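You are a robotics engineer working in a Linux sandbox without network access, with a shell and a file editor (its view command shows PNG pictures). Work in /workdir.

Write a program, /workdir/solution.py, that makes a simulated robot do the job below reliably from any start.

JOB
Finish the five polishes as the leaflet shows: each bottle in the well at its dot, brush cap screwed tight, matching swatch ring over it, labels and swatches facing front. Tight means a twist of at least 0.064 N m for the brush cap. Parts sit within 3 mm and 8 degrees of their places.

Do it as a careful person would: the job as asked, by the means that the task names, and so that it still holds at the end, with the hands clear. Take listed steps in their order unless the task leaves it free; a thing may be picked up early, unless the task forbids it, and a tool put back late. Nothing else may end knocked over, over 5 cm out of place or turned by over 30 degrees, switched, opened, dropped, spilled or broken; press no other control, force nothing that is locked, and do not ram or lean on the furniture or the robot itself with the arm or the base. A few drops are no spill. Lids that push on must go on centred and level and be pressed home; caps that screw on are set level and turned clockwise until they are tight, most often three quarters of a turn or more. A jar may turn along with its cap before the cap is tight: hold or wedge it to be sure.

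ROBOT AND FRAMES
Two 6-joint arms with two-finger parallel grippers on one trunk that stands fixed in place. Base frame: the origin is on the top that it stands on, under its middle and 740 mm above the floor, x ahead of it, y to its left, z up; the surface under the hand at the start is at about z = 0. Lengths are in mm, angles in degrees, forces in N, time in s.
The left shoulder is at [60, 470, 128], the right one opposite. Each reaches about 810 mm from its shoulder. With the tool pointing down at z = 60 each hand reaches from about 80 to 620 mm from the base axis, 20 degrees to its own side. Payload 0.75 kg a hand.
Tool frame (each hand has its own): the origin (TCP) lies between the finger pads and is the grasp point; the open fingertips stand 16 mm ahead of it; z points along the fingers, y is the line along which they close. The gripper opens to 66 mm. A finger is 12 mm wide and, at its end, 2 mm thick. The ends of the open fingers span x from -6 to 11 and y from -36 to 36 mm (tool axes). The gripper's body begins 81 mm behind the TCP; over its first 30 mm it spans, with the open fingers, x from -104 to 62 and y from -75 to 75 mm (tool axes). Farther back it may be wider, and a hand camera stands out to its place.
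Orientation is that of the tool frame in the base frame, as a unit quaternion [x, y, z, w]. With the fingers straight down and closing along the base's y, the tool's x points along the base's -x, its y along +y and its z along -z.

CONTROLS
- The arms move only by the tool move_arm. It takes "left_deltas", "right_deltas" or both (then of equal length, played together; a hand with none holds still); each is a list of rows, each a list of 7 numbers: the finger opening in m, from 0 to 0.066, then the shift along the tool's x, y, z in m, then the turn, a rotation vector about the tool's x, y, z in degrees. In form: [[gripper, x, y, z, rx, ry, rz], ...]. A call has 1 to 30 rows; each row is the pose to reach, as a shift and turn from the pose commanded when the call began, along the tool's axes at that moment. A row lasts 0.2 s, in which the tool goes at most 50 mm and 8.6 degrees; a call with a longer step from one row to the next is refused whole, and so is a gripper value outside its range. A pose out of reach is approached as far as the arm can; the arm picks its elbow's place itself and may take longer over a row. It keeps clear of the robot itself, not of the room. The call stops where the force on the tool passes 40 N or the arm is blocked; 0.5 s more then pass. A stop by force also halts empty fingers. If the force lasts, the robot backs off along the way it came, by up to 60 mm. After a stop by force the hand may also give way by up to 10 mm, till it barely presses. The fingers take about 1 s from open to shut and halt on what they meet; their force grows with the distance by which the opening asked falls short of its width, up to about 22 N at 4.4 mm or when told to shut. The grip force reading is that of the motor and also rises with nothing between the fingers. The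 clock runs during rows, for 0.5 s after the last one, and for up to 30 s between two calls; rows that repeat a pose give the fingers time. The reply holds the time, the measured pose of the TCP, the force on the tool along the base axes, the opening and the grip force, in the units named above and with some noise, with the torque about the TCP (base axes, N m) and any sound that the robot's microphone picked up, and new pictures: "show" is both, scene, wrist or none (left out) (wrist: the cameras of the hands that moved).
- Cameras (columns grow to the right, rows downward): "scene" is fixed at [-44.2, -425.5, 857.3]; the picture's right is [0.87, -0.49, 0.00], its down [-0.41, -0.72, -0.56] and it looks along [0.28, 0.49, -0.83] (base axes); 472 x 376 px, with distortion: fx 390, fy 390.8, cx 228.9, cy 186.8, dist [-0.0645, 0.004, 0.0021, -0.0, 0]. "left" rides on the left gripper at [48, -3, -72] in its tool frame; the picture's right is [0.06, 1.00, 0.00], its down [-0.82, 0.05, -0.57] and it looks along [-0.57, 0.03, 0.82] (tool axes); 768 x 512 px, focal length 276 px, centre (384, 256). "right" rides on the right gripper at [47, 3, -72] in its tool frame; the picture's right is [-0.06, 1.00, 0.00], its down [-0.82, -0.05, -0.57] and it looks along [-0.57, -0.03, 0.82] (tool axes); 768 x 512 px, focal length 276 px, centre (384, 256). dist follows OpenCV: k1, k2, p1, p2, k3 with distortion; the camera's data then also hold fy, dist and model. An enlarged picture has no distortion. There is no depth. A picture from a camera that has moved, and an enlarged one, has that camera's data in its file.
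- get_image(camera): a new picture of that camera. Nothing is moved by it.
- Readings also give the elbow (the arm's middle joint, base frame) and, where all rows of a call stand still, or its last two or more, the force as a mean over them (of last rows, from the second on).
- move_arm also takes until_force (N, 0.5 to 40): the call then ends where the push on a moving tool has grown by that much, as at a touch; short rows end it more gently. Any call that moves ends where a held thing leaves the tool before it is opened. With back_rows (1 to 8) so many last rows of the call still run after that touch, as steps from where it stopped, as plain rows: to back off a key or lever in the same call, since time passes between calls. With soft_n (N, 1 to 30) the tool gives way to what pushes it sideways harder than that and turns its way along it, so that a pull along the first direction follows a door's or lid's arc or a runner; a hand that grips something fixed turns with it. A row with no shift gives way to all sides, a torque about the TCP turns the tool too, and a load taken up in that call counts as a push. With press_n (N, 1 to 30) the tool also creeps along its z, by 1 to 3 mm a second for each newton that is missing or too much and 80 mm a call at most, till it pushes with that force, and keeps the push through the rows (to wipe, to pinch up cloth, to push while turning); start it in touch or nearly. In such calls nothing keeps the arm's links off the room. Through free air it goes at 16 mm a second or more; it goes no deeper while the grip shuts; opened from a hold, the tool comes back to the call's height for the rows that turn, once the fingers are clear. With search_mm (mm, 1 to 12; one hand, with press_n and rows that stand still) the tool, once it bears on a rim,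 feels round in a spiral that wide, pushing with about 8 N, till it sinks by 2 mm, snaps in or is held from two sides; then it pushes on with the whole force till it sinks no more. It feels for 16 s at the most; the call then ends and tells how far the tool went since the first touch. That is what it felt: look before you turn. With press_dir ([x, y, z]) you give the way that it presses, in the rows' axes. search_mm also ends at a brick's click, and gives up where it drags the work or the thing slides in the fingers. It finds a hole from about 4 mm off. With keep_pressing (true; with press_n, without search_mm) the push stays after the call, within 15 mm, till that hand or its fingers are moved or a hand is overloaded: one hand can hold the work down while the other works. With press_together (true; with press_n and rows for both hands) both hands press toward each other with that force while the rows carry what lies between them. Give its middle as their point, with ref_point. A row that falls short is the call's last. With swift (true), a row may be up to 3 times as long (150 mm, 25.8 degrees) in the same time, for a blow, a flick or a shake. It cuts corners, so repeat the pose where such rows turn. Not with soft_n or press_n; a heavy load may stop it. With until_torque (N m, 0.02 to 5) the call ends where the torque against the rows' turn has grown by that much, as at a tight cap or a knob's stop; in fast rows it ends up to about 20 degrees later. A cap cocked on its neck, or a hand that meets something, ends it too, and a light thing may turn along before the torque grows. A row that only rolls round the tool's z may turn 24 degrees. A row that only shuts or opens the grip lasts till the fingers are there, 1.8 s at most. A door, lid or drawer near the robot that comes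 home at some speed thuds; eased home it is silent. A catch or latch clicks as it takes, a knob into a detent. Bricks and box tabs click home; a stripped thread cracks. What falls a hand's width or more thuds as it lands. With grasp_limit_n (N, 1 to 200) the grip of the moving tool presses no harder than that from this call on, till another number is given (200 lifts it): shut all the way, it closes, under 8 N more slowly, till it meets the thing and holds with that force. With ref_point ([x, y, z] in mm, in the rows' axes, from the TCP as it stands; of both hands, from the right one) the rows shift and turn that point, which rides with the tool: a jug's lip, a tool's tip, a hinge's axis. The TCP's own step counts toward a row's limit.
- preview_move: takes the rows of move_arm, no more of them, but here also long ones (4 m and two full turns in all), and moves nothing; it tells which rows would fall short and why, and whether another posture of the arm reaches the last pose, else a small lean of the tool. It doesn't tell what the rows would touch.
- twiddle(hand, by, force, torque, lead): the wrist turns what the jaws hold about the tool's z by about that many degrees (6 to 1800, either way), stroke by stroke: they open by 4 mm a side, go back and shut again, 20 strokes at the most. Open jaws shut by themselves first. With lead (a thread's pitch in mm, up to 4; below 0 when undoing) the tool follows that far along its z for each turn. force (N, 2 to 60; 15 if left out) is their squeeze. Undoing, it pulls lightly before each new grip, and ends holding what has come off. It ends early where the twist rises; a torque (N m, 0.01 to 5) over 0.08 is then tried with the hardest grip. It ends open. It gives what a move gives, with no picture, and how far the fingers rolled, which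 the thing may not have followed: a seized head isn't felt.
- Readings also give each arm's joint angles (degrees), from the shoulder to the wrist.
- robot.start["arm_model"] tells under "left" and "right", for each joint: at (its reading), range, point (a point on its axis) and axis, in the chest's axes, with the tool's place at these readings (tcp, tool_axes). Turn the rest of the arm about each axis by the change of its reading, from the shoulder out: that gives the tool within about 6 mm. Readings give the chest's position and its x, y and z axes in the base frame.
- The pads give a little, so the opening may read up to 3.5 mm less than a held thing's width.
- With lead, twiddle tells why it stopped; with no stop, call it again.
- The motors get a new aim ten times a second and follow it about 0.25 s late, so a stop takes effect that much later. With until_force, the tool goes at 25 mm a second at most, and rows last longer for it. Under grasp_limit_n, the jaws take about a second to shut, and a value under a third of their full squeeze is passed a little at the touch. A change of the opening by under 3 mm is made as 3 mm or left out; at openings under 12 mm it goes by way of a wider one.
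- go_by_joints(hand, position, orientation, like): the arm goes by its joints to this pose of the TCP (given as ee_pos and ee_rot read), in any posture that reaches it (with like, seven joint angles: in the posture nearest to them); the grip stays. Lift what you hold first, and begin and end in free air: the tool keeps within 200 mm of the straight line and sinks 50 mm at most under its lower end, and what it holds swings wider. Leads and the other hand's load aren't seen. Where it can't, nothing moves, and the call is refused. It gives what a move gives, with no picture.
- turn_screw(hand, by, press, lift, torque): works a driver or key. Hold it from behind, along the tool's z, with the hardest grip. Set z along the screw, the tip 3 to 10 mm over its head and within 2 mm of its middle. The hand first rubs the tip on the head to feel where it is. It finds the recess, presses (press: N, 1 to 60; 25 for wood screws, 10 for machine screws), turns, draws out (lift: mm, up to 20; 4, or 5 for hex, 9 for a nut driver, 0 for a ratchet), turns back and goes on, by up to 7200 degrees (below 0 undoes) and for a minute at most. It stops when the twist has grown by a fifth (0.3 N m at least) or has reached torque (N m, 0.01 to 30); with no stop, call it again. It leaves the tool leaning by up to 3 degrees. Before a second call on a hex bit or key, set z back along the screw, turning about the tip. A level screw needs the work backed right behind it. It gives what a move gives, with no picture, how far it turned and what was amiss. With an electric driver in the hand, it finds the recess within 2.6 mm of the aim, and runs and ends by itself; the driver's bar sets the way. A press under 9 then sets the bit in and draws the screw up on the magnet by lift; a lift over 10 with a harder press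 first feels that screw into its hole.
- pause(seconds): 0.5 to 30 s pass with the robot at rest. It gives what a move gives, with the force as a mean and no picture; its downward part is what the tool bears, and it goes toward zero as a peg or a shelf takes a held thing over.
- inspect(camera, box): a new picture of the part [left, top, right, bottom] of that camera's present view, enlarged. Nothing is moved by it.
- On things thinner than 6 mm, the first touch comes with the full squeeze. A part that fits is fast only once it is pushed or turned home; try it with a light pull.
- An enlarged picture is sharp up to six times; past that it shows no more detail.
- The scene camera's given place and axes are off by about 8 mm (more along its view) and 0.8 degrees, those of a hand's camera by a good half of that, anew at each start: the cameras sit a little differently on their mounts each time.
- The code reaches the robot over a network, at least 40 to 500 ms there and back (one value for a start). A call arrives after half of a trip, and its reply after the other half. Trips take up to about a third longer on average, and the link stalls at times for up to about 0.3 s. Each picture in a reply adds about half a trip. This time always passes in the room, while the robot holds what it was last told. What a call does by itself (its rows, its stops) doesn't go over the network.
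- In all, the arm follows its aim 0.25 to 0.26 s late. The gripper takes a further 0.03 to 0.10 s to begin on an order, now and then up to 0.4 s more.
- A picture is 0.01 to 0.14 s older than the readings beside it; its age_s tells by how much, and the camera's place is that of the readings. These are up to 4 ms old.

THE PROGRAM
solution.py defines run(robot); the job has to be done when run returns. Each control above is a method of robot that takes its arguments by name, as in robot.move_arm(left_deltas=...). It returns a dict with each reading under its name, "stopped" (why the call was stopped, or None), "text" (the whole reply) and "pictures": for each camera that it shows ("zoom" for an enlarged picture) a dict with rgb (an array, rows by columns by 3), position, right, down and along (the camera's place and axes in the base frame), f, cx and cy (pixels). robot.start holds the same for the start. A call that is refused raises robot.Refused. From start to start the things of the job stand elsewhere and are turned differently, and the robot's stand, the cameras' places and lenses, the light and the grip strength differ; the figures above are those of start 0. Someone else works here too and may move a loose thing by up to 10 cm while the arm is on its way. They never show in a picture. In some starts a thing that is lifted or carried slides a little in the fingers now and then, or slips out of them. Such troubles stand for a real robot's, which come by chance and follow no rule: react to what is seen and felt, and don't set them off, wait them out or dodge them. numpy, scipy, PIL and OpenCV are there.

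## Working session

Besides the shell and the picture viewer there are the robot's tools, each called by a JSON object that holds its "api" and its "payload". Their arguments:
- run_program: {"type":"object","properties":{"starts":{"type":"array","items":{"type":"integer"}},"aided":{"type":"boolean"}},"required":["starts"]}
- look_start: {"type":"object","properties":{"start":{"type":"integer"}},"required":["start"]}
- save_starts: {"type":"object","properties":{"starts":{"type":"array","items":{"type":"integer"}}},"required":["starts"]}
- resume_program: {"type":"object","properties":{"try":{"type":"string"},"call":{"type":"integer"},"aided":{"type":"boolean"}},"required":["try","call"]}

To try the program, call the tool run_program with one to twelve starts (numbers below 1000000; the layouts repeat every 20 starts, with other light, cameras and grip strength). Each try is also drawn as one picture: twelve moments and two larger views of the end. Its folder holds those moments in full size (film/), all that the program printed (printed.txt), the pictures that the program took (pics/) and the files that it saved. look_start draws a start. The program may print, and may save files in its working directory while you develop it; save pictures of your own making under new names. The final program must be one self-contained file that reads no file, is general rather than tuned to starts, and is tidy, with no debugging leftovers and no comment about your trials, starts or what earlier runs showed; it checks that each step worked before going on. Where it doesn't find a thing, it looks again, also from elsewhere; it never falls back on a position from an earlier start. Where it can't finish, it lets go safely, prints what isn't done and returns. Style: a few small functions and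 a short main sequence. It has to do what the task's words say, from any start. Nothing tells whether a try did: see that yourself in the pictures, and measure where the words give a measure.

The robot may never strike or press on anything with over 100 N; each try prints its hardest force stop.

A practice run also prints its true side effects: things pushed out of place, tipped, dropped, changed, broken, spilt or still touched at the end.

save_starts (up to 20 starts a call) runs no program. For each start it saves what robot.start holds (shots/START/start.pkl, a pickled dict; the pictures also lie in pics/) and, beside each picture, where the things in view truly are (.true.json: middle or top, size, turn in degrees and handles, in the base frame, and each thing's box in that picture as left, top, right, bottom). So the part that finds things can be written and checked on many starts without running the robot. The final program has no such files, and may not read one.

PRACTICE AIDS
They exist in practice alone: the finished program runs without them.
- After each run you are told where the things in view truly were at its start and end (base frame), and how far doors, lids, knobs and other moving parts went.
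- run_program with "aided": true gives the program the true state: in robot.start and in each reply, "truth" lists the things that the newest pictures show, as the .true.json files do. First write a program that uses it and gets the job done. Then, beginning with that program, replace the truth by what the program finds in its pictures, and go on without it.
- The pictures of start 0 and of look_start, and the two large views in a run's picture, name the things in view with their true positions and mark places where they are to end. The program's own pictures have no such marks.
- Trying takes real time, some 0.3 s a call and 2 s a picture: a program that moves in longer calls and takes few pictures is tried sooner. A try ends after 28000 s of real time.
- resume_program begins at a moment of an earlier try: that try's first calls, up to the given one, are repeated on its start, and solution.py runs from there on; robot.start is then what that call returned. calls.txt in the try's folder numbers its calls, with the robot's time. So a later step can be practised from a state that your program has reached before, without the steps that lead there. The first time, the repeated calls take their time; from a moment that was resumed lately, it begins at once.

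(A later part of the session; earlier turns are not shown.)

View /tmp/a.png

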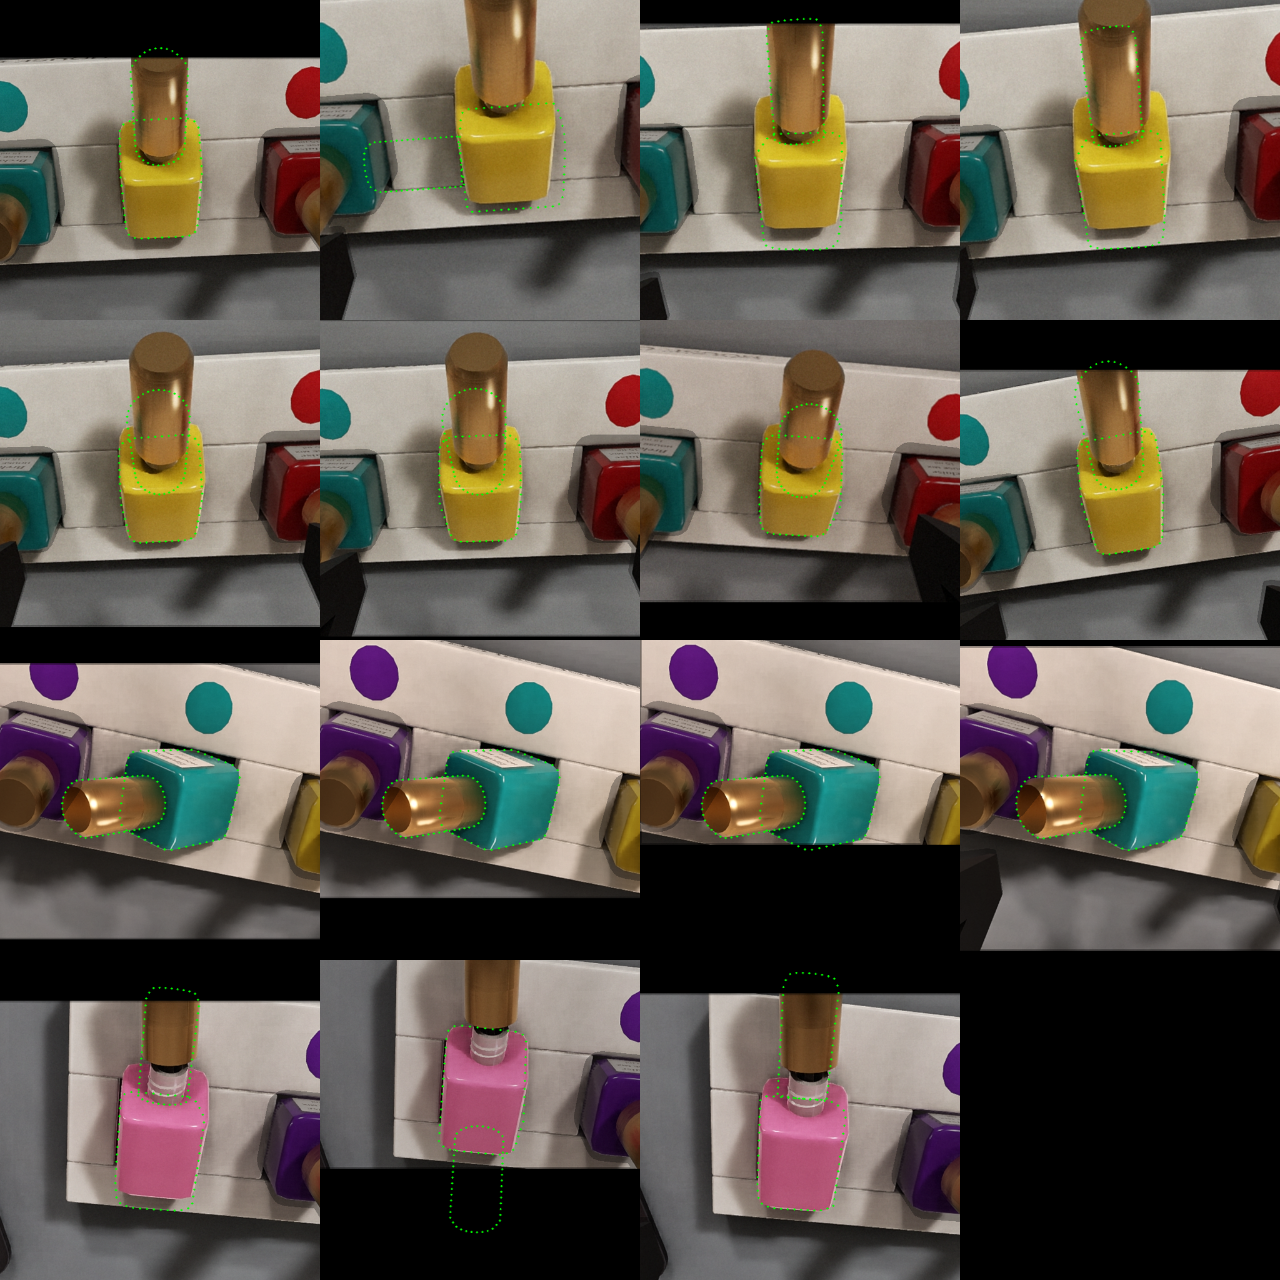

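```bash
cd /workdir && wc -l src/*.py && cat src/a_shapes.py
```

```text
  312 src/a_shapes.py
  266 src/b_vision.py
  290 src/c_arm.py
  364 src/d_bench.py
  583 src/e_job.py
   42 src/z_dbg.py
 1857 total
"""Finishes five nail polishes: bottles into the rack, brush caps screwed on, swatch rings over them.

Poses are 4 x 4 matrices in the base frame; lengths are in mm and angles in degrees.
"""
import copy
from contextlib import suppress
from functools import cache

import cv2
import numpy as np
from numpy.linalg import inv, norm
from scipy.optimize import least_squares
from scipy.spatial.transform import Rotation


# ---------------------------------------------------------------- geometry

def frame(at=(0, 0, 0), turn=(0, 0, 0)):
    pose = np.eye(4)
    pose[:3, :3] = cv2.Rodrigues(np.radians(np.array(turn, float)))[0]
    pose[:3, 3] = at
    return pose


def spin(angle):
    return frame(turn=(0, 0, angle))


def raised(pose, height):
    return frame((0, 0, height)) @ pose


def turned(pose, about, yaw):
    return frame(about, (0, 0, yaw)) @ frame(np.negative(about)) @ pose


def bearing(way):
    return np.degrees(np.arctan2(way[1], way[0]))


def put(pose, points):
    return np.asarray(points, float) @ pose[:3, :3].T + pose[:3, 3]


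def turn_of(pose):
    return Rotation.from_matrix(pose[:3, :3]).as_rotvec(degrees=True)


def offset(a, b):
    """Shift and turn that lead from pose a to pose b, in a's axes."""
    step = inv(a) @ b
    return np.r_[step[:3, 3], turn_of(step)]


def yaw_of(pose):
    return np.degrees(np.arctan2(pose[1, 0] - pose[0, 1], pose[0, 0] + pose[1, 1]))


def tilt_of(pose):
    return np.degrees(np.arccos(np.clip(pose[2, 2], -1, 1)))


def level(pose):
    """The pose set upright on the spot."""
    return frame(pose[:3, 3], (0, 0, yaw_of(pose)))


def on_table(pose):
    return raised(level(pose), -pose[2, 3])


def grid(*axes):
    return np.stack(np.meshgrid(*axes, indexing="ij"), -1).reshape(-1, len(axes)).astype(float)


def span(reach, step):
    return np.arange(-(reach // step), reach // step + 1) * step


# ---------------------------------------------------------------- shapes
# Edges are rows of point and direction, in the thing's own frame. Its front is at -y.

BOARD, HOLDER = 6, 38


def hoop(radius, z, count=24, at=(0, 0)):
    angle = np.arange(count) * 2 * np.pi / count
    x, y, zero = np.cos(angle), np.sin(angle), np.zeros(count)
    return np.c_[at[0] + radius * x, at[1] + radius * y, np.add(z, zero), -y, x, zero]


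def line(a, b, count):
    a, step = np.array(a, float), np.subtract(b, a)
    return np.c_[a + np.linspace(.1, .9, count)[:, None] * step, np.tile(step / norm(step), (count, 1))]


def oblong(x, y, z, count, at=(0, 0)):
    corners = np.array([[-x, -y, z], [x, -y, z], [x, y, z], [-x, y, z]]) + [*at, 0]
    return np.vstack([line(corners[i - 1], corners[i], count[i % 2]) for i in range(4)])


def rounded_square(half, z):
    corner = hoop(5, z, 12, (half - 5, half - 5))[:4, :3]
    return np.vstack([put(spin(angle), corner) for angle in (0, 90, 180, 270)])


def outline(corners, eye, count):
    """Edges spread evenly along the silhouette of a convex body."""
    rays = corners - eye
    ahead = rays.mean(0) / norm(rays.mean(0))
    across = np.cross(ahead, (.3, .5, .8))
    flat = rays @ np.c_[across, np.cross(ahead, across)] / (rays @ ahead)[:, None]
    hull = cv2.convexHull(flat.astype("f4") * 1000, returnPoints=False).ravel()
    hull = np.r_[hull, hull[0]]
    way = np.r_[0, np.cumsum(norm(np.diff(flat[hull], axis=0), axis=1))]
    index, share = np.divmod(np.interp((np.arange(count) + .5) * way[-1] / count, way, range(len(way))), 1)
    index = index.astype(int)
    steps = np.diff(corners[hull], axis=0)[index]
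    return np.c_[corners[hull][index] + steps * share[:, None], steps / norm(steps, axis=1)[:, None]]


def near_side(edges, eye):
    return edges[((eye - edges[:, :3])[:, :2] * edges[:, :2]).sum(1) > 0]


def standing(height):
    return frame((0, 0, height))


def lying(height, tilt=90):
    return frame((0, 0, height), (tilt, 0, 0))


# A shape lists where its colour shows (painted), how it rests as a rule (stance) and after a fall, and how it is held:
# the spot on the pads that meets its axis, the height of the fingertips, and the tool's turns and leans.


class Bottle:
    name, width, height, neck = "bottle", 30, 36, 47
    body = np.vstack([rounded_square(*ring) for ring in ((12.55, 0), (14.8, 1.8), (14.8, 34.6), (13.5, 36))])
    solids = body, hoop(6.5, (neck, height) * 6, 12)[:, :3]
    corners = np.vstack(solids)
    painted = hoop(11, height - 3, 12)[:, :3]
    middle, yaws = (0, 0, 26), np.arange(0, 90, 10)
    stance, fallen = standing(BOARD), [standing(10), lying(22), lying(6, 17), lying(6, 17) @ spin(45), lying(16, 25)]
    pad, tips, turns, leans, lying_leans = (3, 0, 6), 18, np.arange(0, 360, 90), (0, 10, 20), (-42, 46, 52, 90, -90)

    @staticmethod
    def edges(eye):
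        return np.vstack([outline(Bottle.body, eye, 60), hoop(6.08, Bottle.neck), hoop(4.37, Bottle.neck),
                          near_side(hoop(6.08, Bottle.height), eye)])


class LyingBottle(Bottle):
    """The neck tells which way it points."""
    painted, middle = grid((-7, 7), (-7, 7), (7, 13)), (0, 0, 16)

    @staticmethod
    def edges(eye):
        neck = outline(np.vstack([hoop(6.3, z)[:, :3] for z in (Bottle.height, Bottle.neck)]), eye, 40)
        edges = np.vstack([neck, hoop(4.37, Bottle.neck)]) if eye[2] > Bottle.neck + .3 * norm(eye) else neck
        past = (edges[:, 2:3] - Bottle.height) / np.maximum(edges[:, 2:3] - eye[2], 1e-3)
        off_axis = abs(edges[:, :2] + past * (eye[:2] - edges[:, :2])).max(1)
        return np.vstack([outline(Bottle.body, eye, 60), edges[off_axis > min(14, np.median(off_axis))]])


class Label(Bottle):
    """From the front it shows whatever the bottle wears."""
    painted, middle = grid(span(8, 4), [-15.2], (17, 20, 23, 26, 29, 31)), (0, -15, 24)
    border = [(-10.5, -15, 12.5), (10.5, -15, 12.5), (10.5, -15, 31.5), (-10.5, -15, 31.5)]

    @staticmethod
    def edges(eye):
        return np.vstack([line(Label.border[i - 1], Label.border[i], 12) for i in range(4)])


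class Cap:
    name, width, height, brush = "cap", 18, 34, 28
    body = np.vstack([hoop(*ring, 32)[:, :3] for ring in ((9, 0), (9, 31.6), (7.2, height))])
    solids = body, hoop(2.5, (-brush, 0) * 4, 8)[:, :3]
    corners = np.vstack(solids)
    painted = grid((-3, 3), (-3, 3), (12, 22, 32))
    middle, yaws = (0, 0, 22), [0]
    stance = standing(HOLDER)
    fallen = [stance, lying(BOARD + 9), lying(30), lying(HOLDER + 9), lying(25, 115), lying(35, 135), lying(20, 70)]
    pad, tips, turns, leans, lying_leans = (3, 0, 6), 9, np.arange(0, 360, 15), (15, 25, 35, 45, 55), (55, 65, 90, -90, 115)

    @staticmethod
    def edges(eye):
        top = [hoop(7.2, Cap.height, 32)] if eye[2] > Cap.height + 10 else []
        return np.vstack([outline(Cap.body, eye, 56), *top])


class LyingCap(Cap):
    """The stem tells which way it points."""
    stem = np.vstack([hoop(1.4, -15, 12), hoop(1.4, -3, 12)])[:, :3]
    painted = grid((-8.2, -7.2, -1, 1, 7.2, 8.2), [0], (4, 12, 22, 29))

    @staticmethod
    def edges(eye):
        body = Cap.edges(eye)
        return np.vstack([body[body[:, 2] > .5], near_side(hoop(9, 0), eye), outline(LyingCap.stem, eye, 20)])


class HeldCap(Cap):
    """The brush tells how it sits in the fingers."""
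    tuft = np.vstack([hoop(*ring, 16)[:, :3] for ring in ((2.05, -16), (2.5, -23.5), (.9, -28.3))])

    @staticmethod
    def edges(eye):
        tuft = outline(HeldCap.tuft, eye, 30)
        return np.vstack([outline(Cap.body, eye, 130), hoop(7.2, Cap.height, 32),
                          tuft[tuft[:, 2] < -9 * (eye[2] + 15) / norm(eye[:2]) - 1]])


class CappedBottle(Bottle):
    solids = Bottle.body, Cap.body + (0, 0, Bottle.height + 2)
    corners, painted = np.vstack(solids), np.vstack([Bottle.painted, Cap.painted + (0, 0, Bottle.height)])
    fallen = [standing(10), lying(22), lying(14, 16), lying(16, 24), lying(18, 32), lying(20, 40)]

    @staticmethod
    def edges(eye):
        return np.vstack([outline(solid, eye, 50) for solid in CappedBottle.solids])


class Ring:
    name, width, height = "ring", 27, 9
    egg = np.array([(7 * x * (1 - .2 * z), 0, 12.8 * z) for x, z in hoop(1, 0)[:, :2]])
    body = np.vstack([egg + (0, -13.3, 13), egg + (0, -15.6, 13), .42 * egg + (0, -17.1, 13)])
    solids = np.vstack([hoop(13.5, 0), hoop(13.5, height)])[:, :3], body
    corners = np.vstack(solids)
    painted = grid((-3, 0, 3), [-14.8], (13, 17, 20))
    middle, yaws = (0, -15, 14), np.arange(0, 360, 10)
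    stance, fallen = standing(BOARD), [standing(4), standing(21), lying(10, 22), lying(10, -22)]
    pad, tips, turns, leans, lying_leans = (4, 0, 12), 1.5, (75, 90, 105, 255, 270, 285), (0, 10, 20), ()

    @staticmethod
    def edges(eye):
        hoops = np.vstack([hoop(13.5, Ring.height, 36), hoop(9.75, Ring.height, 36), near_side(hoop(13.5, 0), eye)])
        rays = eye - hoops[:, :3]
        x, _, z = (hoops[:, :3] + rays * (-14.4 - hoops[:, 1:2]) / rays[:, 1:2]).T
        behind_swatch = (eye[1] < -14.4) & (np.hypot(x / 7.3, (z - 13) / 13.5) < 1)
        return np.vstack([hoops[~behind_swatch], outline(Ring.body, eye, 28)])


class Swatch(Ring):
    """It alone tells how the ring is turned."""
    painted = .8 * Ring.egg + (0, -14.5, 13)

    @staticmethod
    def edges(eye):
        return outline(Ring.body, eye, 48)


def seen_as(shape, pose):
    return {Bottle: LyingBottle, Cap: LyingCap}.get(shape, shape) if tilt_of(pose) > 45 else shape


class Rack:
    half, floor = np.array([150, 38.4, 21]), 9.3
    colours = ("red", "yellow", "teal", "purple", "pink")
    dots, wells = grid(span(116, 58), [-24.6], [21]), grid(span(116, 58), [6.4], [floor])
    top = np.vstack([hoop(8.7, 21, 24, dot[:2]) for dot in dots] + [oblong(*half, (8, 30))]
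                    + [oblong(15.85, 15.85, 21, (6, 6), well[:2]) for well in wells])

    @staticmethod
    def edges(eye):
        return Rack.top


class Leaflet:
    """It leans back behind the rack. Its frame is at the middle of its foot, with z up along the sheet."""
    lean, corners = frame(turn=(0, 30, 0)), [(0, -213, 0), (150, 213, 320)]
    rules = np.vstack([line((0, y, 0), (0, y, 270), 12) for y in (-211, -68, 68, 211)]
                      + [line((0, -211, z), (0, 211, z), count) for z, count in ((0, 40), (143, 16))])
    painted = grid([0], span(190, 38), (20, 110))

    @staticmethod
    def edges(eye):
        return Leaflet.rules


class Fingers:
    """The gripper, in the tool frame."""
    tip, open = 16, 66

    @staticmethod
    def corners(gap):
        """One finger's outline: up its inner edge, across its tip and down its ridge."""
        return np.array([[-10.4, 2.3, -14], [-.83, 0, 16], [9.08, 0, 15.9], [9.08, 1.38, 15.9],
                         [13.16, 9.84, -4.1]]) + (0, gap / 2, 0)

    @staticmethod
    def edges(eye):
        pairs = [Fingers.corners(Fingers.open) * (1, side, 1) for side in (1, -1)]
        return np.vstack([line(c[i], c[i + 1], 14) for c in pairs for i in (0, 1, 3)])

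    @staticmethod
    @cache
    def bulk(gap):
        """Points on the outside of the fingers, the body and the cameras."""
        back = np.array([0, 6, 13, 20, 30, 45, 60])
        fingers = [np.c_[-.8 - .32 * back + x * (9.9 + .52 * back), side * (gap / 2 + y * (1.4 + .42 * back)), 16 - back]
                   for x in (0, .5, 1) for y in (0, 1) for side in (1, -1)]
        return np.vstack(fingers + [grid((40, 62), (-10, 10), (-62, -85)), grid((-28, 28), span(75, 25), (-81, -111)),
                                    grid((-60, -85, -110), span(32, 32), (-109, -153)), hoop(40, -190, 8)[:, :3]])

    @staticmethod
    def shadow(gap):
        """Points round all that one finger hides from the hand's camera."""
        root = np.array([[-34, 8, -88], [-34, 90, -88], [17, 20, -24], [12, 90, -34]]) + (0, gap / 2, 0)
        return np.vstack([Fingers.corners(gap), root])
```

```bash
cd /workdir && cat src/e_job.py
```

```text
# ---------------------------------------------------------------- handling

def over(tool, height):
    """The tool's pose drawn up by this much in the plane between its fingers."""
    up = np.array([0, 0, 1]) - tool[2, 1] * tool[:3, 1]
    return frame(up / norm(up) * height) @ tool


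def aside(tool, distance):
    """The tool's pose shifted toward its camera's side, by a distance that depends on its lean, given as {lean: mm}."""
    side = tool[:3, 0] * (1, 1, 0)
    return frame(side / norm(side) * np.interp(tilt_of(tool @ DOWN), list(distance), list(distance.values()))) @ tool


def holding(arm, part):
    return -3.7 < arm.gap - part.shape.width < 3


def see_in_hand(arm, view, floor=-np.inf):
    """Measures where the part now sits between the pads. What is under the floor is hidden."""
    part, expected, pad = arm.held, arm.carried, arm.pose @ frame(arm.held.shape.pad)
    if not holding(arm, part):
        raise Trouble(f"the {part} has slipped out")
    shape = HeldCap if part.shape is Cap else seen_as(part.shape, arm.hold @ DOWN)
    if shape is not HeldCap:
        view = copy.copy(view)
        view.clear = np.pad(np.ones(np.subtract(view.clear.shape, 6), "f4"), 3)

    def fitted(guess):
        return refine(view, shape, guess, (2, .5, 2, .7, 2, 1.5), floor, 3, .2, pad)

    poses = [pad @ frame(turn=(0, pitch, 0)) @ inv(pad) @ expected for pitch in span(20, 2)]
    shifts = grid(span(8.4, .6), [0], span(9, .6)) @ pad[:3, :3].T
    still, slid = fitted(expected), fitted(match(view, shape, poses, shifts, floor=floor, least=.2))
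    pose, fit = slid if slid[1] > still[1] + .05 else still
    pose = face_swatch(view, pose, view.paint(part.colour, 12)) if shape is Ring else pose
    DBG.fit(view, shape, pose, fit, floor)  #DBG
    DBG.note('in hand', part, still[1], slid[1], offset(expected, pose))  #DBG
    if fit > .5:
        arm.hold = inv(pose) @ arm.pose
    part.pose = arm.carried


def grab(bench, arm, part, hold):
    """Takes hold of the part, after a last look at it from just above."""
    arm.opening = Fingers.open
    for _ in range(2):
        bench.go(arm, over(part.tool(hold), 44))
        view, expected = arm.look(part.middle, 2), part.middle
        if not any(bench.see(view, part, reach, [turned(part.pose, expected, yaw) for yaw in (-7, 7)]) for reach in (8, 25)):
            part.lose(expected)
            raise Trouble(f"the {part} is no longer where it was")
        if part in bench.bottles and norm(part.middle - expected) > 15:
            part.front_known = False
        if norm(part.middle - expected) < 9:
            break
    cost, tool = part.approach(arm, hold, bench.obstacles(part))
    if cost == np.inf:
        raise Trouble(f"there is no room for that grasp of the {part}")
    pinch(arm, part, tool, hold)
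    arm.held, arm.hold = part, hold @ frame(offset(part.pose @ hold, arm.pose)[:3] * (1, 0, 1))


def pinch(arm, part, tool, hold):
    """Lowers the fingers round the part and shuts them."""
    arm.grip(part.opening)
    if norm(overhang(tool)) > .1:
        arm.shift(over(tool, 44))
    poise(arm, part, tool)
    if part.lies and part.shape is Cap:
        scoop(arm, tool, part.tool(hold))
    else:
        surround(arm, part, tool)
    arm.grip(0)
    DBG.note('gap', arm.gap, offset(tool, arm.pose))  #DBG
    if not holding(arm, part):
        raise Trouble(f"the fingers have missed the {part}")


def poise(arm, part, tool):
    """Lines the fingers up just over the part."""
    top = put(part.pose, part.shape.solids[0])[:, 2].max()
    arm.settle(over(tool, top + 4 - put(tool, (0, 0, Fingers.tip))[2]), 1.5)


def surround(arm, part, tool):
    arm.shift(tool, 4)
    DBG.note('surround', (arm.pose - tool)[:3, 3])  #DBG
    if (arm.pose - tool)[2, 3] > 10:
        raise Trouble(f"the fingers have come down on the {part}")
    arm.settle(tool, 1)


def scoop(arm, tool, righted):
    """Goes down to the ground round a lying cap. A rolled hand then rights itself, which rolls the cap off the wall."""
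    arm.shift(over(tool, -1), 3, touching=True)
    DBG.note('scoop', np.degrees(np.arcsin(tool[2, 1])), offset(tool, arm.pose), arm.reply[arm.side + '_force'])  #DBG
    DBG.peek(arm)  #DBG
    if norm(overhang(tool)) > .1:
        arm.opening = Cap.width + 3
        arm.shift(frame(35 * overhang(tool)) @ righted, 3, touching=True)
        DBG.note('swept', offset(frame(35 * overhang(tool)) @ righted, arm.pose), arm.reply[arm.side + '_force'])  #DBG
        DBG.peek(arm)  #DBG


def hover(bench, arm, goal, height, zoom=2):
    """Carries the part to a little over the goal, and gives a view of both."""
    distance = {0: -20, 35: 0} if arm.held.shape is Ring else {45: 0, 65: 36}
    bench.go(arm, aside(raised(goal @ arm.hold, height), distance))
    view = arm.look(np.vstack([put(arm.pose, arm.load), put(goal, (0, 0, -25))]), zoom)
    see_in_hand(arm, view)
    return view


def lower(arm, goal, entry, end, tries=1, point=(0, 0, 0)):
    """Lowers the part to this end height over the goal. At the entry height that point of it has to slip in.

    Further tries aim a little beside the goal, first toward the shoulder, for the arm tends to reach too far.
    """
    tool, point = goal @ arm.hold, put(inv(arm.hold), point)
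    inward = bearing(arm.chain.shoulder - goal[:3, 3]) + LUCK.uniform(-4, 4) * arm.doubt
    for k in range(tries):
        aim = frame(put(spin(inward + 120 * (k - 1)), (1.7 if k else 0, 0, 0))) @ tool
        arm.shift(raised(aim, entry + 4), 6)
        arm.settle(raised(aim, entry + 4), 1, point)
        trial = max(entry - 9, end)
        arm.shift(raised(aim, trial), 3, touching=True)
        DBG.note('lowered', trial, put(arm.pose, point) - put(raised(aim, trial), point), arm.reply[arm.side + '_force'])  #DBG
        if (put(arm.pose, point) - put(aim, point))[2] < max(trial, 0) + 5:
            if trial > end:
                arm.shift(raised(tool, end), 3, touching=True)
                DBG.note('lowered', end, put(arm.pose, point) - put(raised(tool, end), point), arm.reply[arm.side + '_force'])  #DBG
            return
    raise Trouble(f"the {arm.held} does not go in")


def release(arm):
    """Lets go, draws back and gives a view of the part."""
    part, arm.held.pose = arm.held, arm.carried
    arm.grip(part.shape.width + 10)
    arm.held = None
    return step_back(arm, part)


def step_back(arm, part):
    above = arm.within_reach(raised(arm.pose, 44))
    arm.shift(above, 8)
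    arm.opening = Fingers.open
    arm.shift(arm.within_reach(aside(arm.aloft(above, arm.load), {0: 30, 35: 0})), 8)
    return arm.look(part.middle, 2)


def set_down(bench, arm, place):
    part = arm.held
    hover(bench, arm, place, 15, 1.5)
    lower(arm, place, 0, -4)
    if not bench.see(release(arm), part, 8):
        part.lose(place[:3, 3])


def pick_up(bench, part, goals):
    """Lifts the part with the hand and grasp that take it to the goals most easily, or to a place on the way."""
    bench.search([part])
    if part.pose is None:
        raise Trouble(f"the {part} is nowhere to be seen")
    bench.read_label(part)
    cost, arm, hold = np.inf, None, None
    for ends in bench.stages(part, goals):
        cost, arm, hold = min((cost, arm, hold), bench.plan(part, ends), key=cost_of)
        if cost < 60:
            break
    if arm is None:
        part.lose(part.middle)
        bench.search([part])
        raise Trouble(f"neither hand can take the {part}")
    DBG.note('PLAN', part, len(ends), cost, arm.side, 'lean', tilt_of(hold @ DOWN), arm.joints(part.tool(hold)))  #DBG
    grab(bench, arm, part, hold)
    arm.shift(arm.within_reach(over(arm.pose, 35)), 6)
    return arm


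def grasp_in_place(bench, part):
    _, arm, hold = bench.plan(part, [(0, part.pose)])
    if arm is None:
        raise Trouble(f"neither hand can take the {part}")
    return arm, hold


def next_stop(bench, arm, stages):
    """The easiest end for the held part in the first of these stages that the hand can reach, and that stage."""
    for ends in stages:
        cost, end = easiest_end(arm, arm.held.shape, arm.pose, arm.hold, ends, bench.obstacles())
        if end is not None:
            DBG.note('END', cost, end[:3, 3], tilt_of(end), arm.joints(end @ arm.hold))  #DBG
            return end, ends
    raise Trouble(f"the hand can take the {arm.held} nowhere")


def fetch(bench, part, goal):
    """Gets the part into a hand that can take it to the goal, by way of the table if need be.

    Gives the arm and the goal, which for a cap is turned to suit the hand.
    """
    goals = [(0, goal @ spin(turn)) for turn in (Cap.turns if part.shape is Cap else [0])]
    for _ in range(5):
        arm = next((arm for arm in bench.arms if arm.held is part), None) or pick_up(bench, part, goals)
        end, stage = next_stop(bench, arm, bench.stages(part, goals))
        if stage is goals:
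            return arm, end
        set_down(bench, arm, end)
    raise Trouble(f"the {part} can't be brought to its place")


def recover(bench):
    """Draws the hands up from whatever they touch, and notes what they have dropped."""
    for arm in bench.arms:
        if arm.held and not holding(arm, arm.held):
            arm.held.lose(arm.pose[:3, 3])
            arm.held = None
        if not arm.held and arm.gap < 40:
            arm.grip(arm.gap + 10)
        arm.shift(arm.within_reach(arm.aloft(arm.pose, arm.load)), 8)


def leave(bench, arm):
    """Lays down what the hand still holds, and parks it."""
    part = arm.held
    if part:
        stages = ([(0, place @ spin(turn)) for place in bench.free_places(part, tilt) for turn in part.shape.turns]
                  for tilt in ((90, 65, 0) if part.shape is Cap else (0, 90)))
        set_down(bench, arm, next_stop(bench, arm, stages)[0])
    bench.park(arm)


# ---------------------------------------------------------------- the leaflet's steps

def require(bench, arm, seen):
    """A place in the rack that isn't seen where it was has moved with the rack."""
    if not seen:
        bench.move_rack(on_table(bench.search_rack(arm)[2]))
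        raise Trouble("the rack is not as it was")


def confirmed(bench, polish, part, test, view=None):
    """Tells whether the part passes the test, in the view at hand or else in one from the front."""
    if view and test(bench, view, polish):
        return True
    view = bench.look_at_front(polish)
    if test(bench, view, polish):
        return True
    if not bench.see(view, part, 8):
        part.lose(part.middle)
    return False


def bottle_sits(bench, view, polish):
    """Tells whether the view shows the bottle down in its well, its label to the front."""
    bench.see_rack(view)
    bottle, well = polish.bottle, bench.well(polish)
    pose, fit = spot_label(view, well) if bottle.shape is CappedBottle else (None, 0)
    if fit > .55:
        bottle.pose, bottle.front_known = pose, True
    elif bench.see(view, bottle, 8):
        bench.see_label(view, bottle)
    else:
        return False
    DBG.note('BOTTLE', fit, offset(well, bottle.pose))  #DBG
    return bottle.front_known and (abs(offset(well, bottle.pose)) < (3.5, 3.5, 3.5, 4, 4, 7)).all()


def stand_bottle(bench, polish):
    bottle, depth = polish.bottle, Rack.half[2] - Rack.floor
    arm, goal = fetch(bench, bottle, level(bench.well(polish)))
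    require(bench, arm, bench.see_rack(hover(bench, arm, goal, depth + 14, 1.3)) or arm.doubt > 0)
    lower(arm, level(bench.well(polish)), depth, -2, tries=4)
    if not confirmed(bench, polish, bottle, bottle_sits, release(arm)):
        raise Trouble("the bottle does not sit right in its well")


def mend(bench, polish):
    """After a mishap, stands the bottle anew if it has been knocked or turned. A cap that it wears goes along."""
    bottle, held = polish.bottle, [arm.held for arm in bench.arms if arm.held]
    if held and bottle not in held:
        return
    capped = bottle.shape is CappedBottle
    if held or bottle.pose is None or not confirmed(bench, polish, bottle, bottle_sits):
        if capped:
            polish.cap.lose(bench.well(polish)[:3, 3])
        stand_bottle(bench, polish)
    if capped and polish.cap.pose is None:
        polish.cap.pose = level(bench.well(polish, Bottle.height + 5))


def see_neck(bench, view, polish):
    """The top of the neck, as it is unless the brush tips the bottle; None if the view doesn't show the bottle."""
    well, bottle = level(bench.well(polish)), polish.bottle
    last = frame((*np.clip(offset(well, bottle.pose)[:2], -8, 8), 0), (0, 0, np.clip(yaw_of(inv(well) @ bottle.pose), -5, 5)))
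    bottle.pose = well @ last
    if not bench.see(view, bottle, 6, [well]):
        return None
    return put(level(bottle.pose) if tilt_of(bottle.pose) > 2 else bottle.pose, (0, 0, Bottle.neck))


def rim_height(bench, view, polish):
    """How high the cap's rim is over the bottle's shoulder; infinite unless the view shows the cap upright there."""
    bench.see_rack(view)
    cap, shoulder = polish.cap, level(bench.well(polish, Bottle.height))
    cap.pose = raised(shoulder, 5)
    cocked = [shoulder @ frame((0, 0, 8), lean) for lean in hoop(10, 0, 12)[:, :3]]
    seen = bench.see(view, cap, 7, [shoulder, *cocked])
    DBG.note('RIM', offset(shoulder, cap.pose), tilt_of(cap.pose))  #DBG
    x, y, height = offset(shoulder, cap.pose)[:3]
    return height if seen and np.hypot(x, y) < 4.5 and tilt_of(cap.pose) < 4.5 else np.inf


def cap_is_on(bench, view, polish):
    return rim_height(bench, view, polish) < Bottle.neck - Bottle.height - 1.5


def cap_is_down(bench, view, polish):
    return rim_height(bench, view, polish) < 3.5


def neck_aim(view, neck, felt):
    """Where to set the cap next. The heights felt so far tell the neck's depth in the view; the aim spirals out."""
    ray = (neck - view.camera[:3, 3]) / norm(neck - view.camera[:3, 3])
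    higher = np.clip(np.median(felt) - neck[2], -3, 3) if felt else 0
    spiral = put(spin(137.5 * len(felt)), (.3 * np.sqrt(max(len(felt) - 3, 0)), 0, 0))
    return neck + ray * higher * ray[2] / (ray[2] ** 2 + .1) + spiral


def peck(bench, arm, polish):
    """Sets the cap lightly on the neck, again and again, till it slips over it. Its brush is in the bottle.

    Once on, the cap holds the bottle and would lift it, so the hand rises only after a look or a clear miss.
    """
    felt = []
    for _ in range(40):
        view = arm.look(put(arm.carried, [(0, 0, -30), (0, 0, 15)]), 3)
        see_in_hand(arm, view, bench.well(polish, Bottle.neck)[2, 3])
        above = rim_over_shoulder(view, arm.carried, polish.colour) - (Bottle.neck - Bottle.height)
        DBG.note('hovering', above, 'tilt', tilt_of(arm.carried))  #DBG
        if above < -2.5:
            return
        if above < 3:
            arm.nod(9 - above)
            continue
        neck = see_neck(bench, view, polish)
        if neck is None or norm((arm.carried[:3, 3] - neck)[:2]) > 5:
            raise Trouble("the brush has missed the bottle")
        if len(felt) == 14 or tilt_of(polish.bottle.pose) > 6:
            break
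        aim = neck_aim(view, neck, felt)
        if tilt_of(arm.carried) > 2.5:
            arm.shift(frame(aim + (0, 0, 9), (0, 0, yaw_of(arm.carried))) @ arm.hold, 3)
        arm.line_up(inv(arm.hold)[:3, 3], aim)
        with suppress(Trouble):
            arm.nod(aim[2] - 6 - arm.carried[2, 3])
        felt.append(arm.carried[2, 3])
        DBG.note('PECK', len(felt), arm.carried[:3, 3] - aim, 'aim', aim - neck)  #DBG
        if felt[-1] < aim[2] - 3.3:
            return
        if felt[-1] > aim[2] - 2:
            arm.nod(9)
    raise Trouble("the cap does not slip over the neck")


def choose_cap(bench, polish):
    """The cap that is in a hand or on this bottle already, or else the free one that is easiest to take."""
    taken = [other.cap for other in bench.polishes if other is not polish]
    free = [cap for cap in bench.caps if cap not in taken]
    if all(cap.pose is None for cap in free):
        bench.search(free[:1])
    free = [cap for cap in free if cap.pose is not None]
    if not free:
        raise Trouble("there is no cap to be seen")
    return min(free, key=lambda cap: (cap in bench.resting() and not on_neck(bench, polish, cap), cap.lies, -cap.pose[1, 3]))


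def on_neck(bench, polish, cap):
    return cap in bench.resting() and norm(offset(bench.well(polish, Bottle.neck), cap.pose)[:3]) < 14


def seat_cap(bench, polish):
    if polish.bottle.shape is CappedBottle and confirmed(bench, polish, polish.cap, cap_is_on):
        return
    cap = polish.cap = choose_cap(bench, polish)
    polish.bottle.shape = Bottle
    if on_neck(bench, polish, cap):
        arm, hold = grasp_in_place(bench, cap)
        grab(bench, arm, cap, hold)
        arm.shift(raised(level(cap.pose), 5) @ arm.hold, 3)
    else:
        arm, goal = fetch(bench, cap, level(bench.well(polish, Bottle.neck)))
        neck = see_neck(bench, hover(bench, arm, goal, Cap.brush + 9, 2.5), polish)
        require(bench, arm, neck is not None)
        goal[:3, 3] = neck
        lower(arm, goal, Cap.brush, 10, point=(0, 0, -Cap.brush))
    peck(bench, arm, polish)
    arm.nod(min(bench.well(polish, Bottle.neck - 8)[2, 3] - arm.carried[2, 3], -1))
    polish.bottle.shape = CappedBottle
    if not confirmed(bench, polish, cap, cap_is_on, release(arm)):
        raise Trouble("the cap has not slipped over the neck")


def stroke(arm, cap):
    """Grips the cap and turns it clockwise as far as the wrist goes. Tells whether it twists back hard by then."""
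    arm.grip(0, force=20)
    gripped = arm.pose  #DBG
    if holding(arm, cap):
        arm.relax()
        arm.roll(280, 10, until_torque=.08)
    DBG.note('stroke', bool(arm.reply['stopped']), arm.reply[arm.side + '_torque'][2], arm.q[5], arm.gap, (arm.pose - gripped)[:3, 3])  #DBG
    if not holding(arm, cap):
        raise Trouble("the fingers have lost the cap")
    tight = bool(arm.reply["stopped"]) and any(arm.roll(9, 3) > .095 for _ in range(3))
    DBG.note('  then', tight, arm.reply[arm.side + '_torque'][2], arm.q[5], arm.gap, (arm.pose - gripped)[:3, 3])  #DBG
    arm.grip(Cap.width + 9)
    return tight


def tighten(arm, cap, tool):
    """Turns the cap stroke by stroke, each from this pose of the tool. Tells whether it has come tight."""
    for _ in range(4):
        arm.settle(tool, 2)
        arm.line_up((0, 0, 0), np.r_[tool[:2, 3], arm.pose[2, 3]])
        if stroke(arm, cap):
            return True
        arm.roll(arm.joints(tool)[5] - arm.q[5], 20)
    return False


def screw_cap(bench, polish):
    if polish.fault:
        seat_cap(bench, polish)
    cap = polish.cap
    arm = min(bench.arms, key=lambda arm: norm(arm.chain.shoulder - cap.middle))

    def wound_back():
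        tool = arm.within_reach(frame(cap.middle - (0, 0, Cap.height / 2)) @ grasp(Cap, 0, 0, (0, 0, 6)))
        return arm.posed(np.r_[arm.joints(tool)[:5], -150])

    arm.opening = Fingers.open
    bench.go(arm, raised(wound_back(), 42))
    require(bench, arm, bench.see(arm.look(cap.middle, 2.5), cap, 10))
    arm.grip(Cap.width + 20)
    poise(arm, cap, wound_back())
    surround(arm, cap, wound_back())
    polish.bottle.front_known = False
    tight = tighten(arm, cap, wound_back())
    view = step_back(arm, cap)
    if not (tight and confirmed(bench, polish, cap, cap_is_down, view)):
        raise Trouble("the cap is not screwed down tight")
    if not confirmed(bench, polish, polish.bottle, bottle_sits):
        raise Trouble("the bottle has not stayed in its place")


def ring_goal(bench, polish):
    """The ring's place on the bottle's shoulder. Tightening has turned the bottle by the play that it has in its well."""
    return level(bench.well(polish, Bottle.height)) @ spin(-1.5)


def ring_is_on(bench, polish):
    """Looks from the front whether the ring lies on the bottle's shoulder, and notes how it is turned."""
    view = bench.look_at_front(polish)
    bench.see_rack(view)
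    goal = ring_goal(bench, polish)
    view = view.without([put(goal, Cap.body[Cap.body[:, 2] > 0])])
    pose, fit = track(view, Ring, view.paint(polish.colour, 12), [goal @ spin(turn) for turn in span(21, 7)], 2.5,
                      (2, 2, .5, .3, .3, 4), least=.3)
    white = sample(view.paint("white"), view.pixels(put(pose, grid((-11.2, 11.2), (-4, -2, 0, 2), [Ring.height])))).mean()
    DBG.note('RING', fit, white, offset(goal, pose))  #DBG
    if fit * min(1, 2 * white) < .5 or norm(offset(goal, pose)[:3]) > 4:
        return False
    polish.ring.pose = pose
    return True


def drop_ring(bench, polish):
    ring, cap = polish.ring, polish.cap
    arm, goal = fetch(bench, ring, ring_goal(bench, polish))
    require(bench, arm, bench.see(hover(bench, arm, goal, Cap.height + 13), cap))
    goal[:3, 3] = put(cap.pose, (0, 0, Cap.height)) - (0, 0, Cap.height + 1)
    lower(arm, goal, Cap.height + 1, -1, tries=3)
    release(arm)
    ring.lose(goal[:3, 3])


def turn_ring(bench, polish, angle):
    """Turns the ring clockwise where it lies. If lifted, it could jam on the cap and take the bottle along."""
    ring, cap = polish.ring, polish.cap
    arm, hold = grasp_in_place(bench, ring)
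    arm.opening = Fingers.open
    bench.go(arm, over(ring.pose @ hold, 44))
    require(bench, arm, bench.see(arm.look(cap.middle, 2), cap, 10))
    ring.pose[:2, 3] = cap.middle[:2]
    pinch(arm, ring, raised(ring.pose @ hold, 2), hold)
    arm.relax()
    arm.roll(angle, 3)
    DBG.note('turned', angle, offset(raised(ring.pose @ hold, 2), arm.pose))  #DBG
    DBG.peek(arm)  #DBG
    arm.grip(ring.opening)
    step_back(arm, ring)


def hang_ring(bench, polish):
    ring = polish.ring
    may_be_on = ring.pose is None or ring in bench.resting() and norm(offset(ring_goal(bench, polish), ring.pose)[:2]) < 20
    if not (may_be_on and ring_is_on(bench, polish)):
        drop_ring(bench, polish)
        if not ring_is_on(bench, polish):
            raise Trouble("the ring is not down on its bottle")
    for _ in range(3):
        angle = offset(ring_goal(bench, polish), ring.pose)[5]
        if abs(angle) < 4.5:
            return
        turn_ring(bench, polish, angle)
        if not ring_is_on(bench, polish):
            break
    raise Trouble("the swatch does not face the front")


def attempt(bench, step, polish):
    """Tries the step a few times, each time with more chance in the choice of ways. Tells whether it has worked."""
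    for doubt in (0, 0, 5, 10, 15):
        bench.left.doubt = bench.right.doubt = doubt
        try:
            if polish.fault:
                recover(bench)
            if polish.fault and step is not stand_bottle:
                mend(bench, polish)
            DBG.note('=====', step.__name__, polish.colour)  #DBG
            step(bench, polish)
            polish.fault = None
            return True
        except (Trouble, bench.left.robot.Refused) as trouble:
            polish.fault = str(trouble)
            DBG.note('TROUBLE', trouble)  #DBG
    clear_hands(bench)
    return False


def work_through(bench, step, polishes):
    """Does the step for each polish that is in order so far. One that it fails with is put off till after the others."""
    queue = [polish for polish in polishes if polish.fault is None]
    for _ in range(3):
        queue = [polish for polish in queue if not attempt(bench, step, polish)]


def clear_hands(bench):
    for arm in bench.arms:
        for _ in range(3):
            try:
                recover(bench)
                leave(bench, arm)
                break
            except (Trouble, arm.robot.Refused) as trouble:
                print(f"The {arm.side} hand is not clear yet: {trouble}")


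def run(robot):
    bench = Bench(robot)
    DBG.bench = bench  #DBG
    try:
        bench.calibrate(bench.right)
        bench.calibrate(bench.left)
        bench.note_leaflet()
        from_left = sorted(bench.polishes, key=lambda polish: -bench.well(polish)[1, 3])
        bench.search(bench.bottles)
        work_through(bench, stand_bottle, from_left[::-1])
        bench.search(bench.caps + bench.rings)
        bench.note_holder()
        work_through(bench, seat_cap, from_left)
        work_through(bench, screw_cap, from_left[::-1])
        work_through(bench, hang_ring, from_left)
    except (Trouble, robot.Refused) as trouble:
        print(f"The job is not done: {trouble}")
    clear_hands(bench)
    for polish in bench.polishes:
        if polish.fault:
            print(f"The {polish.colour} polish is not done: {polish.fault}")
```

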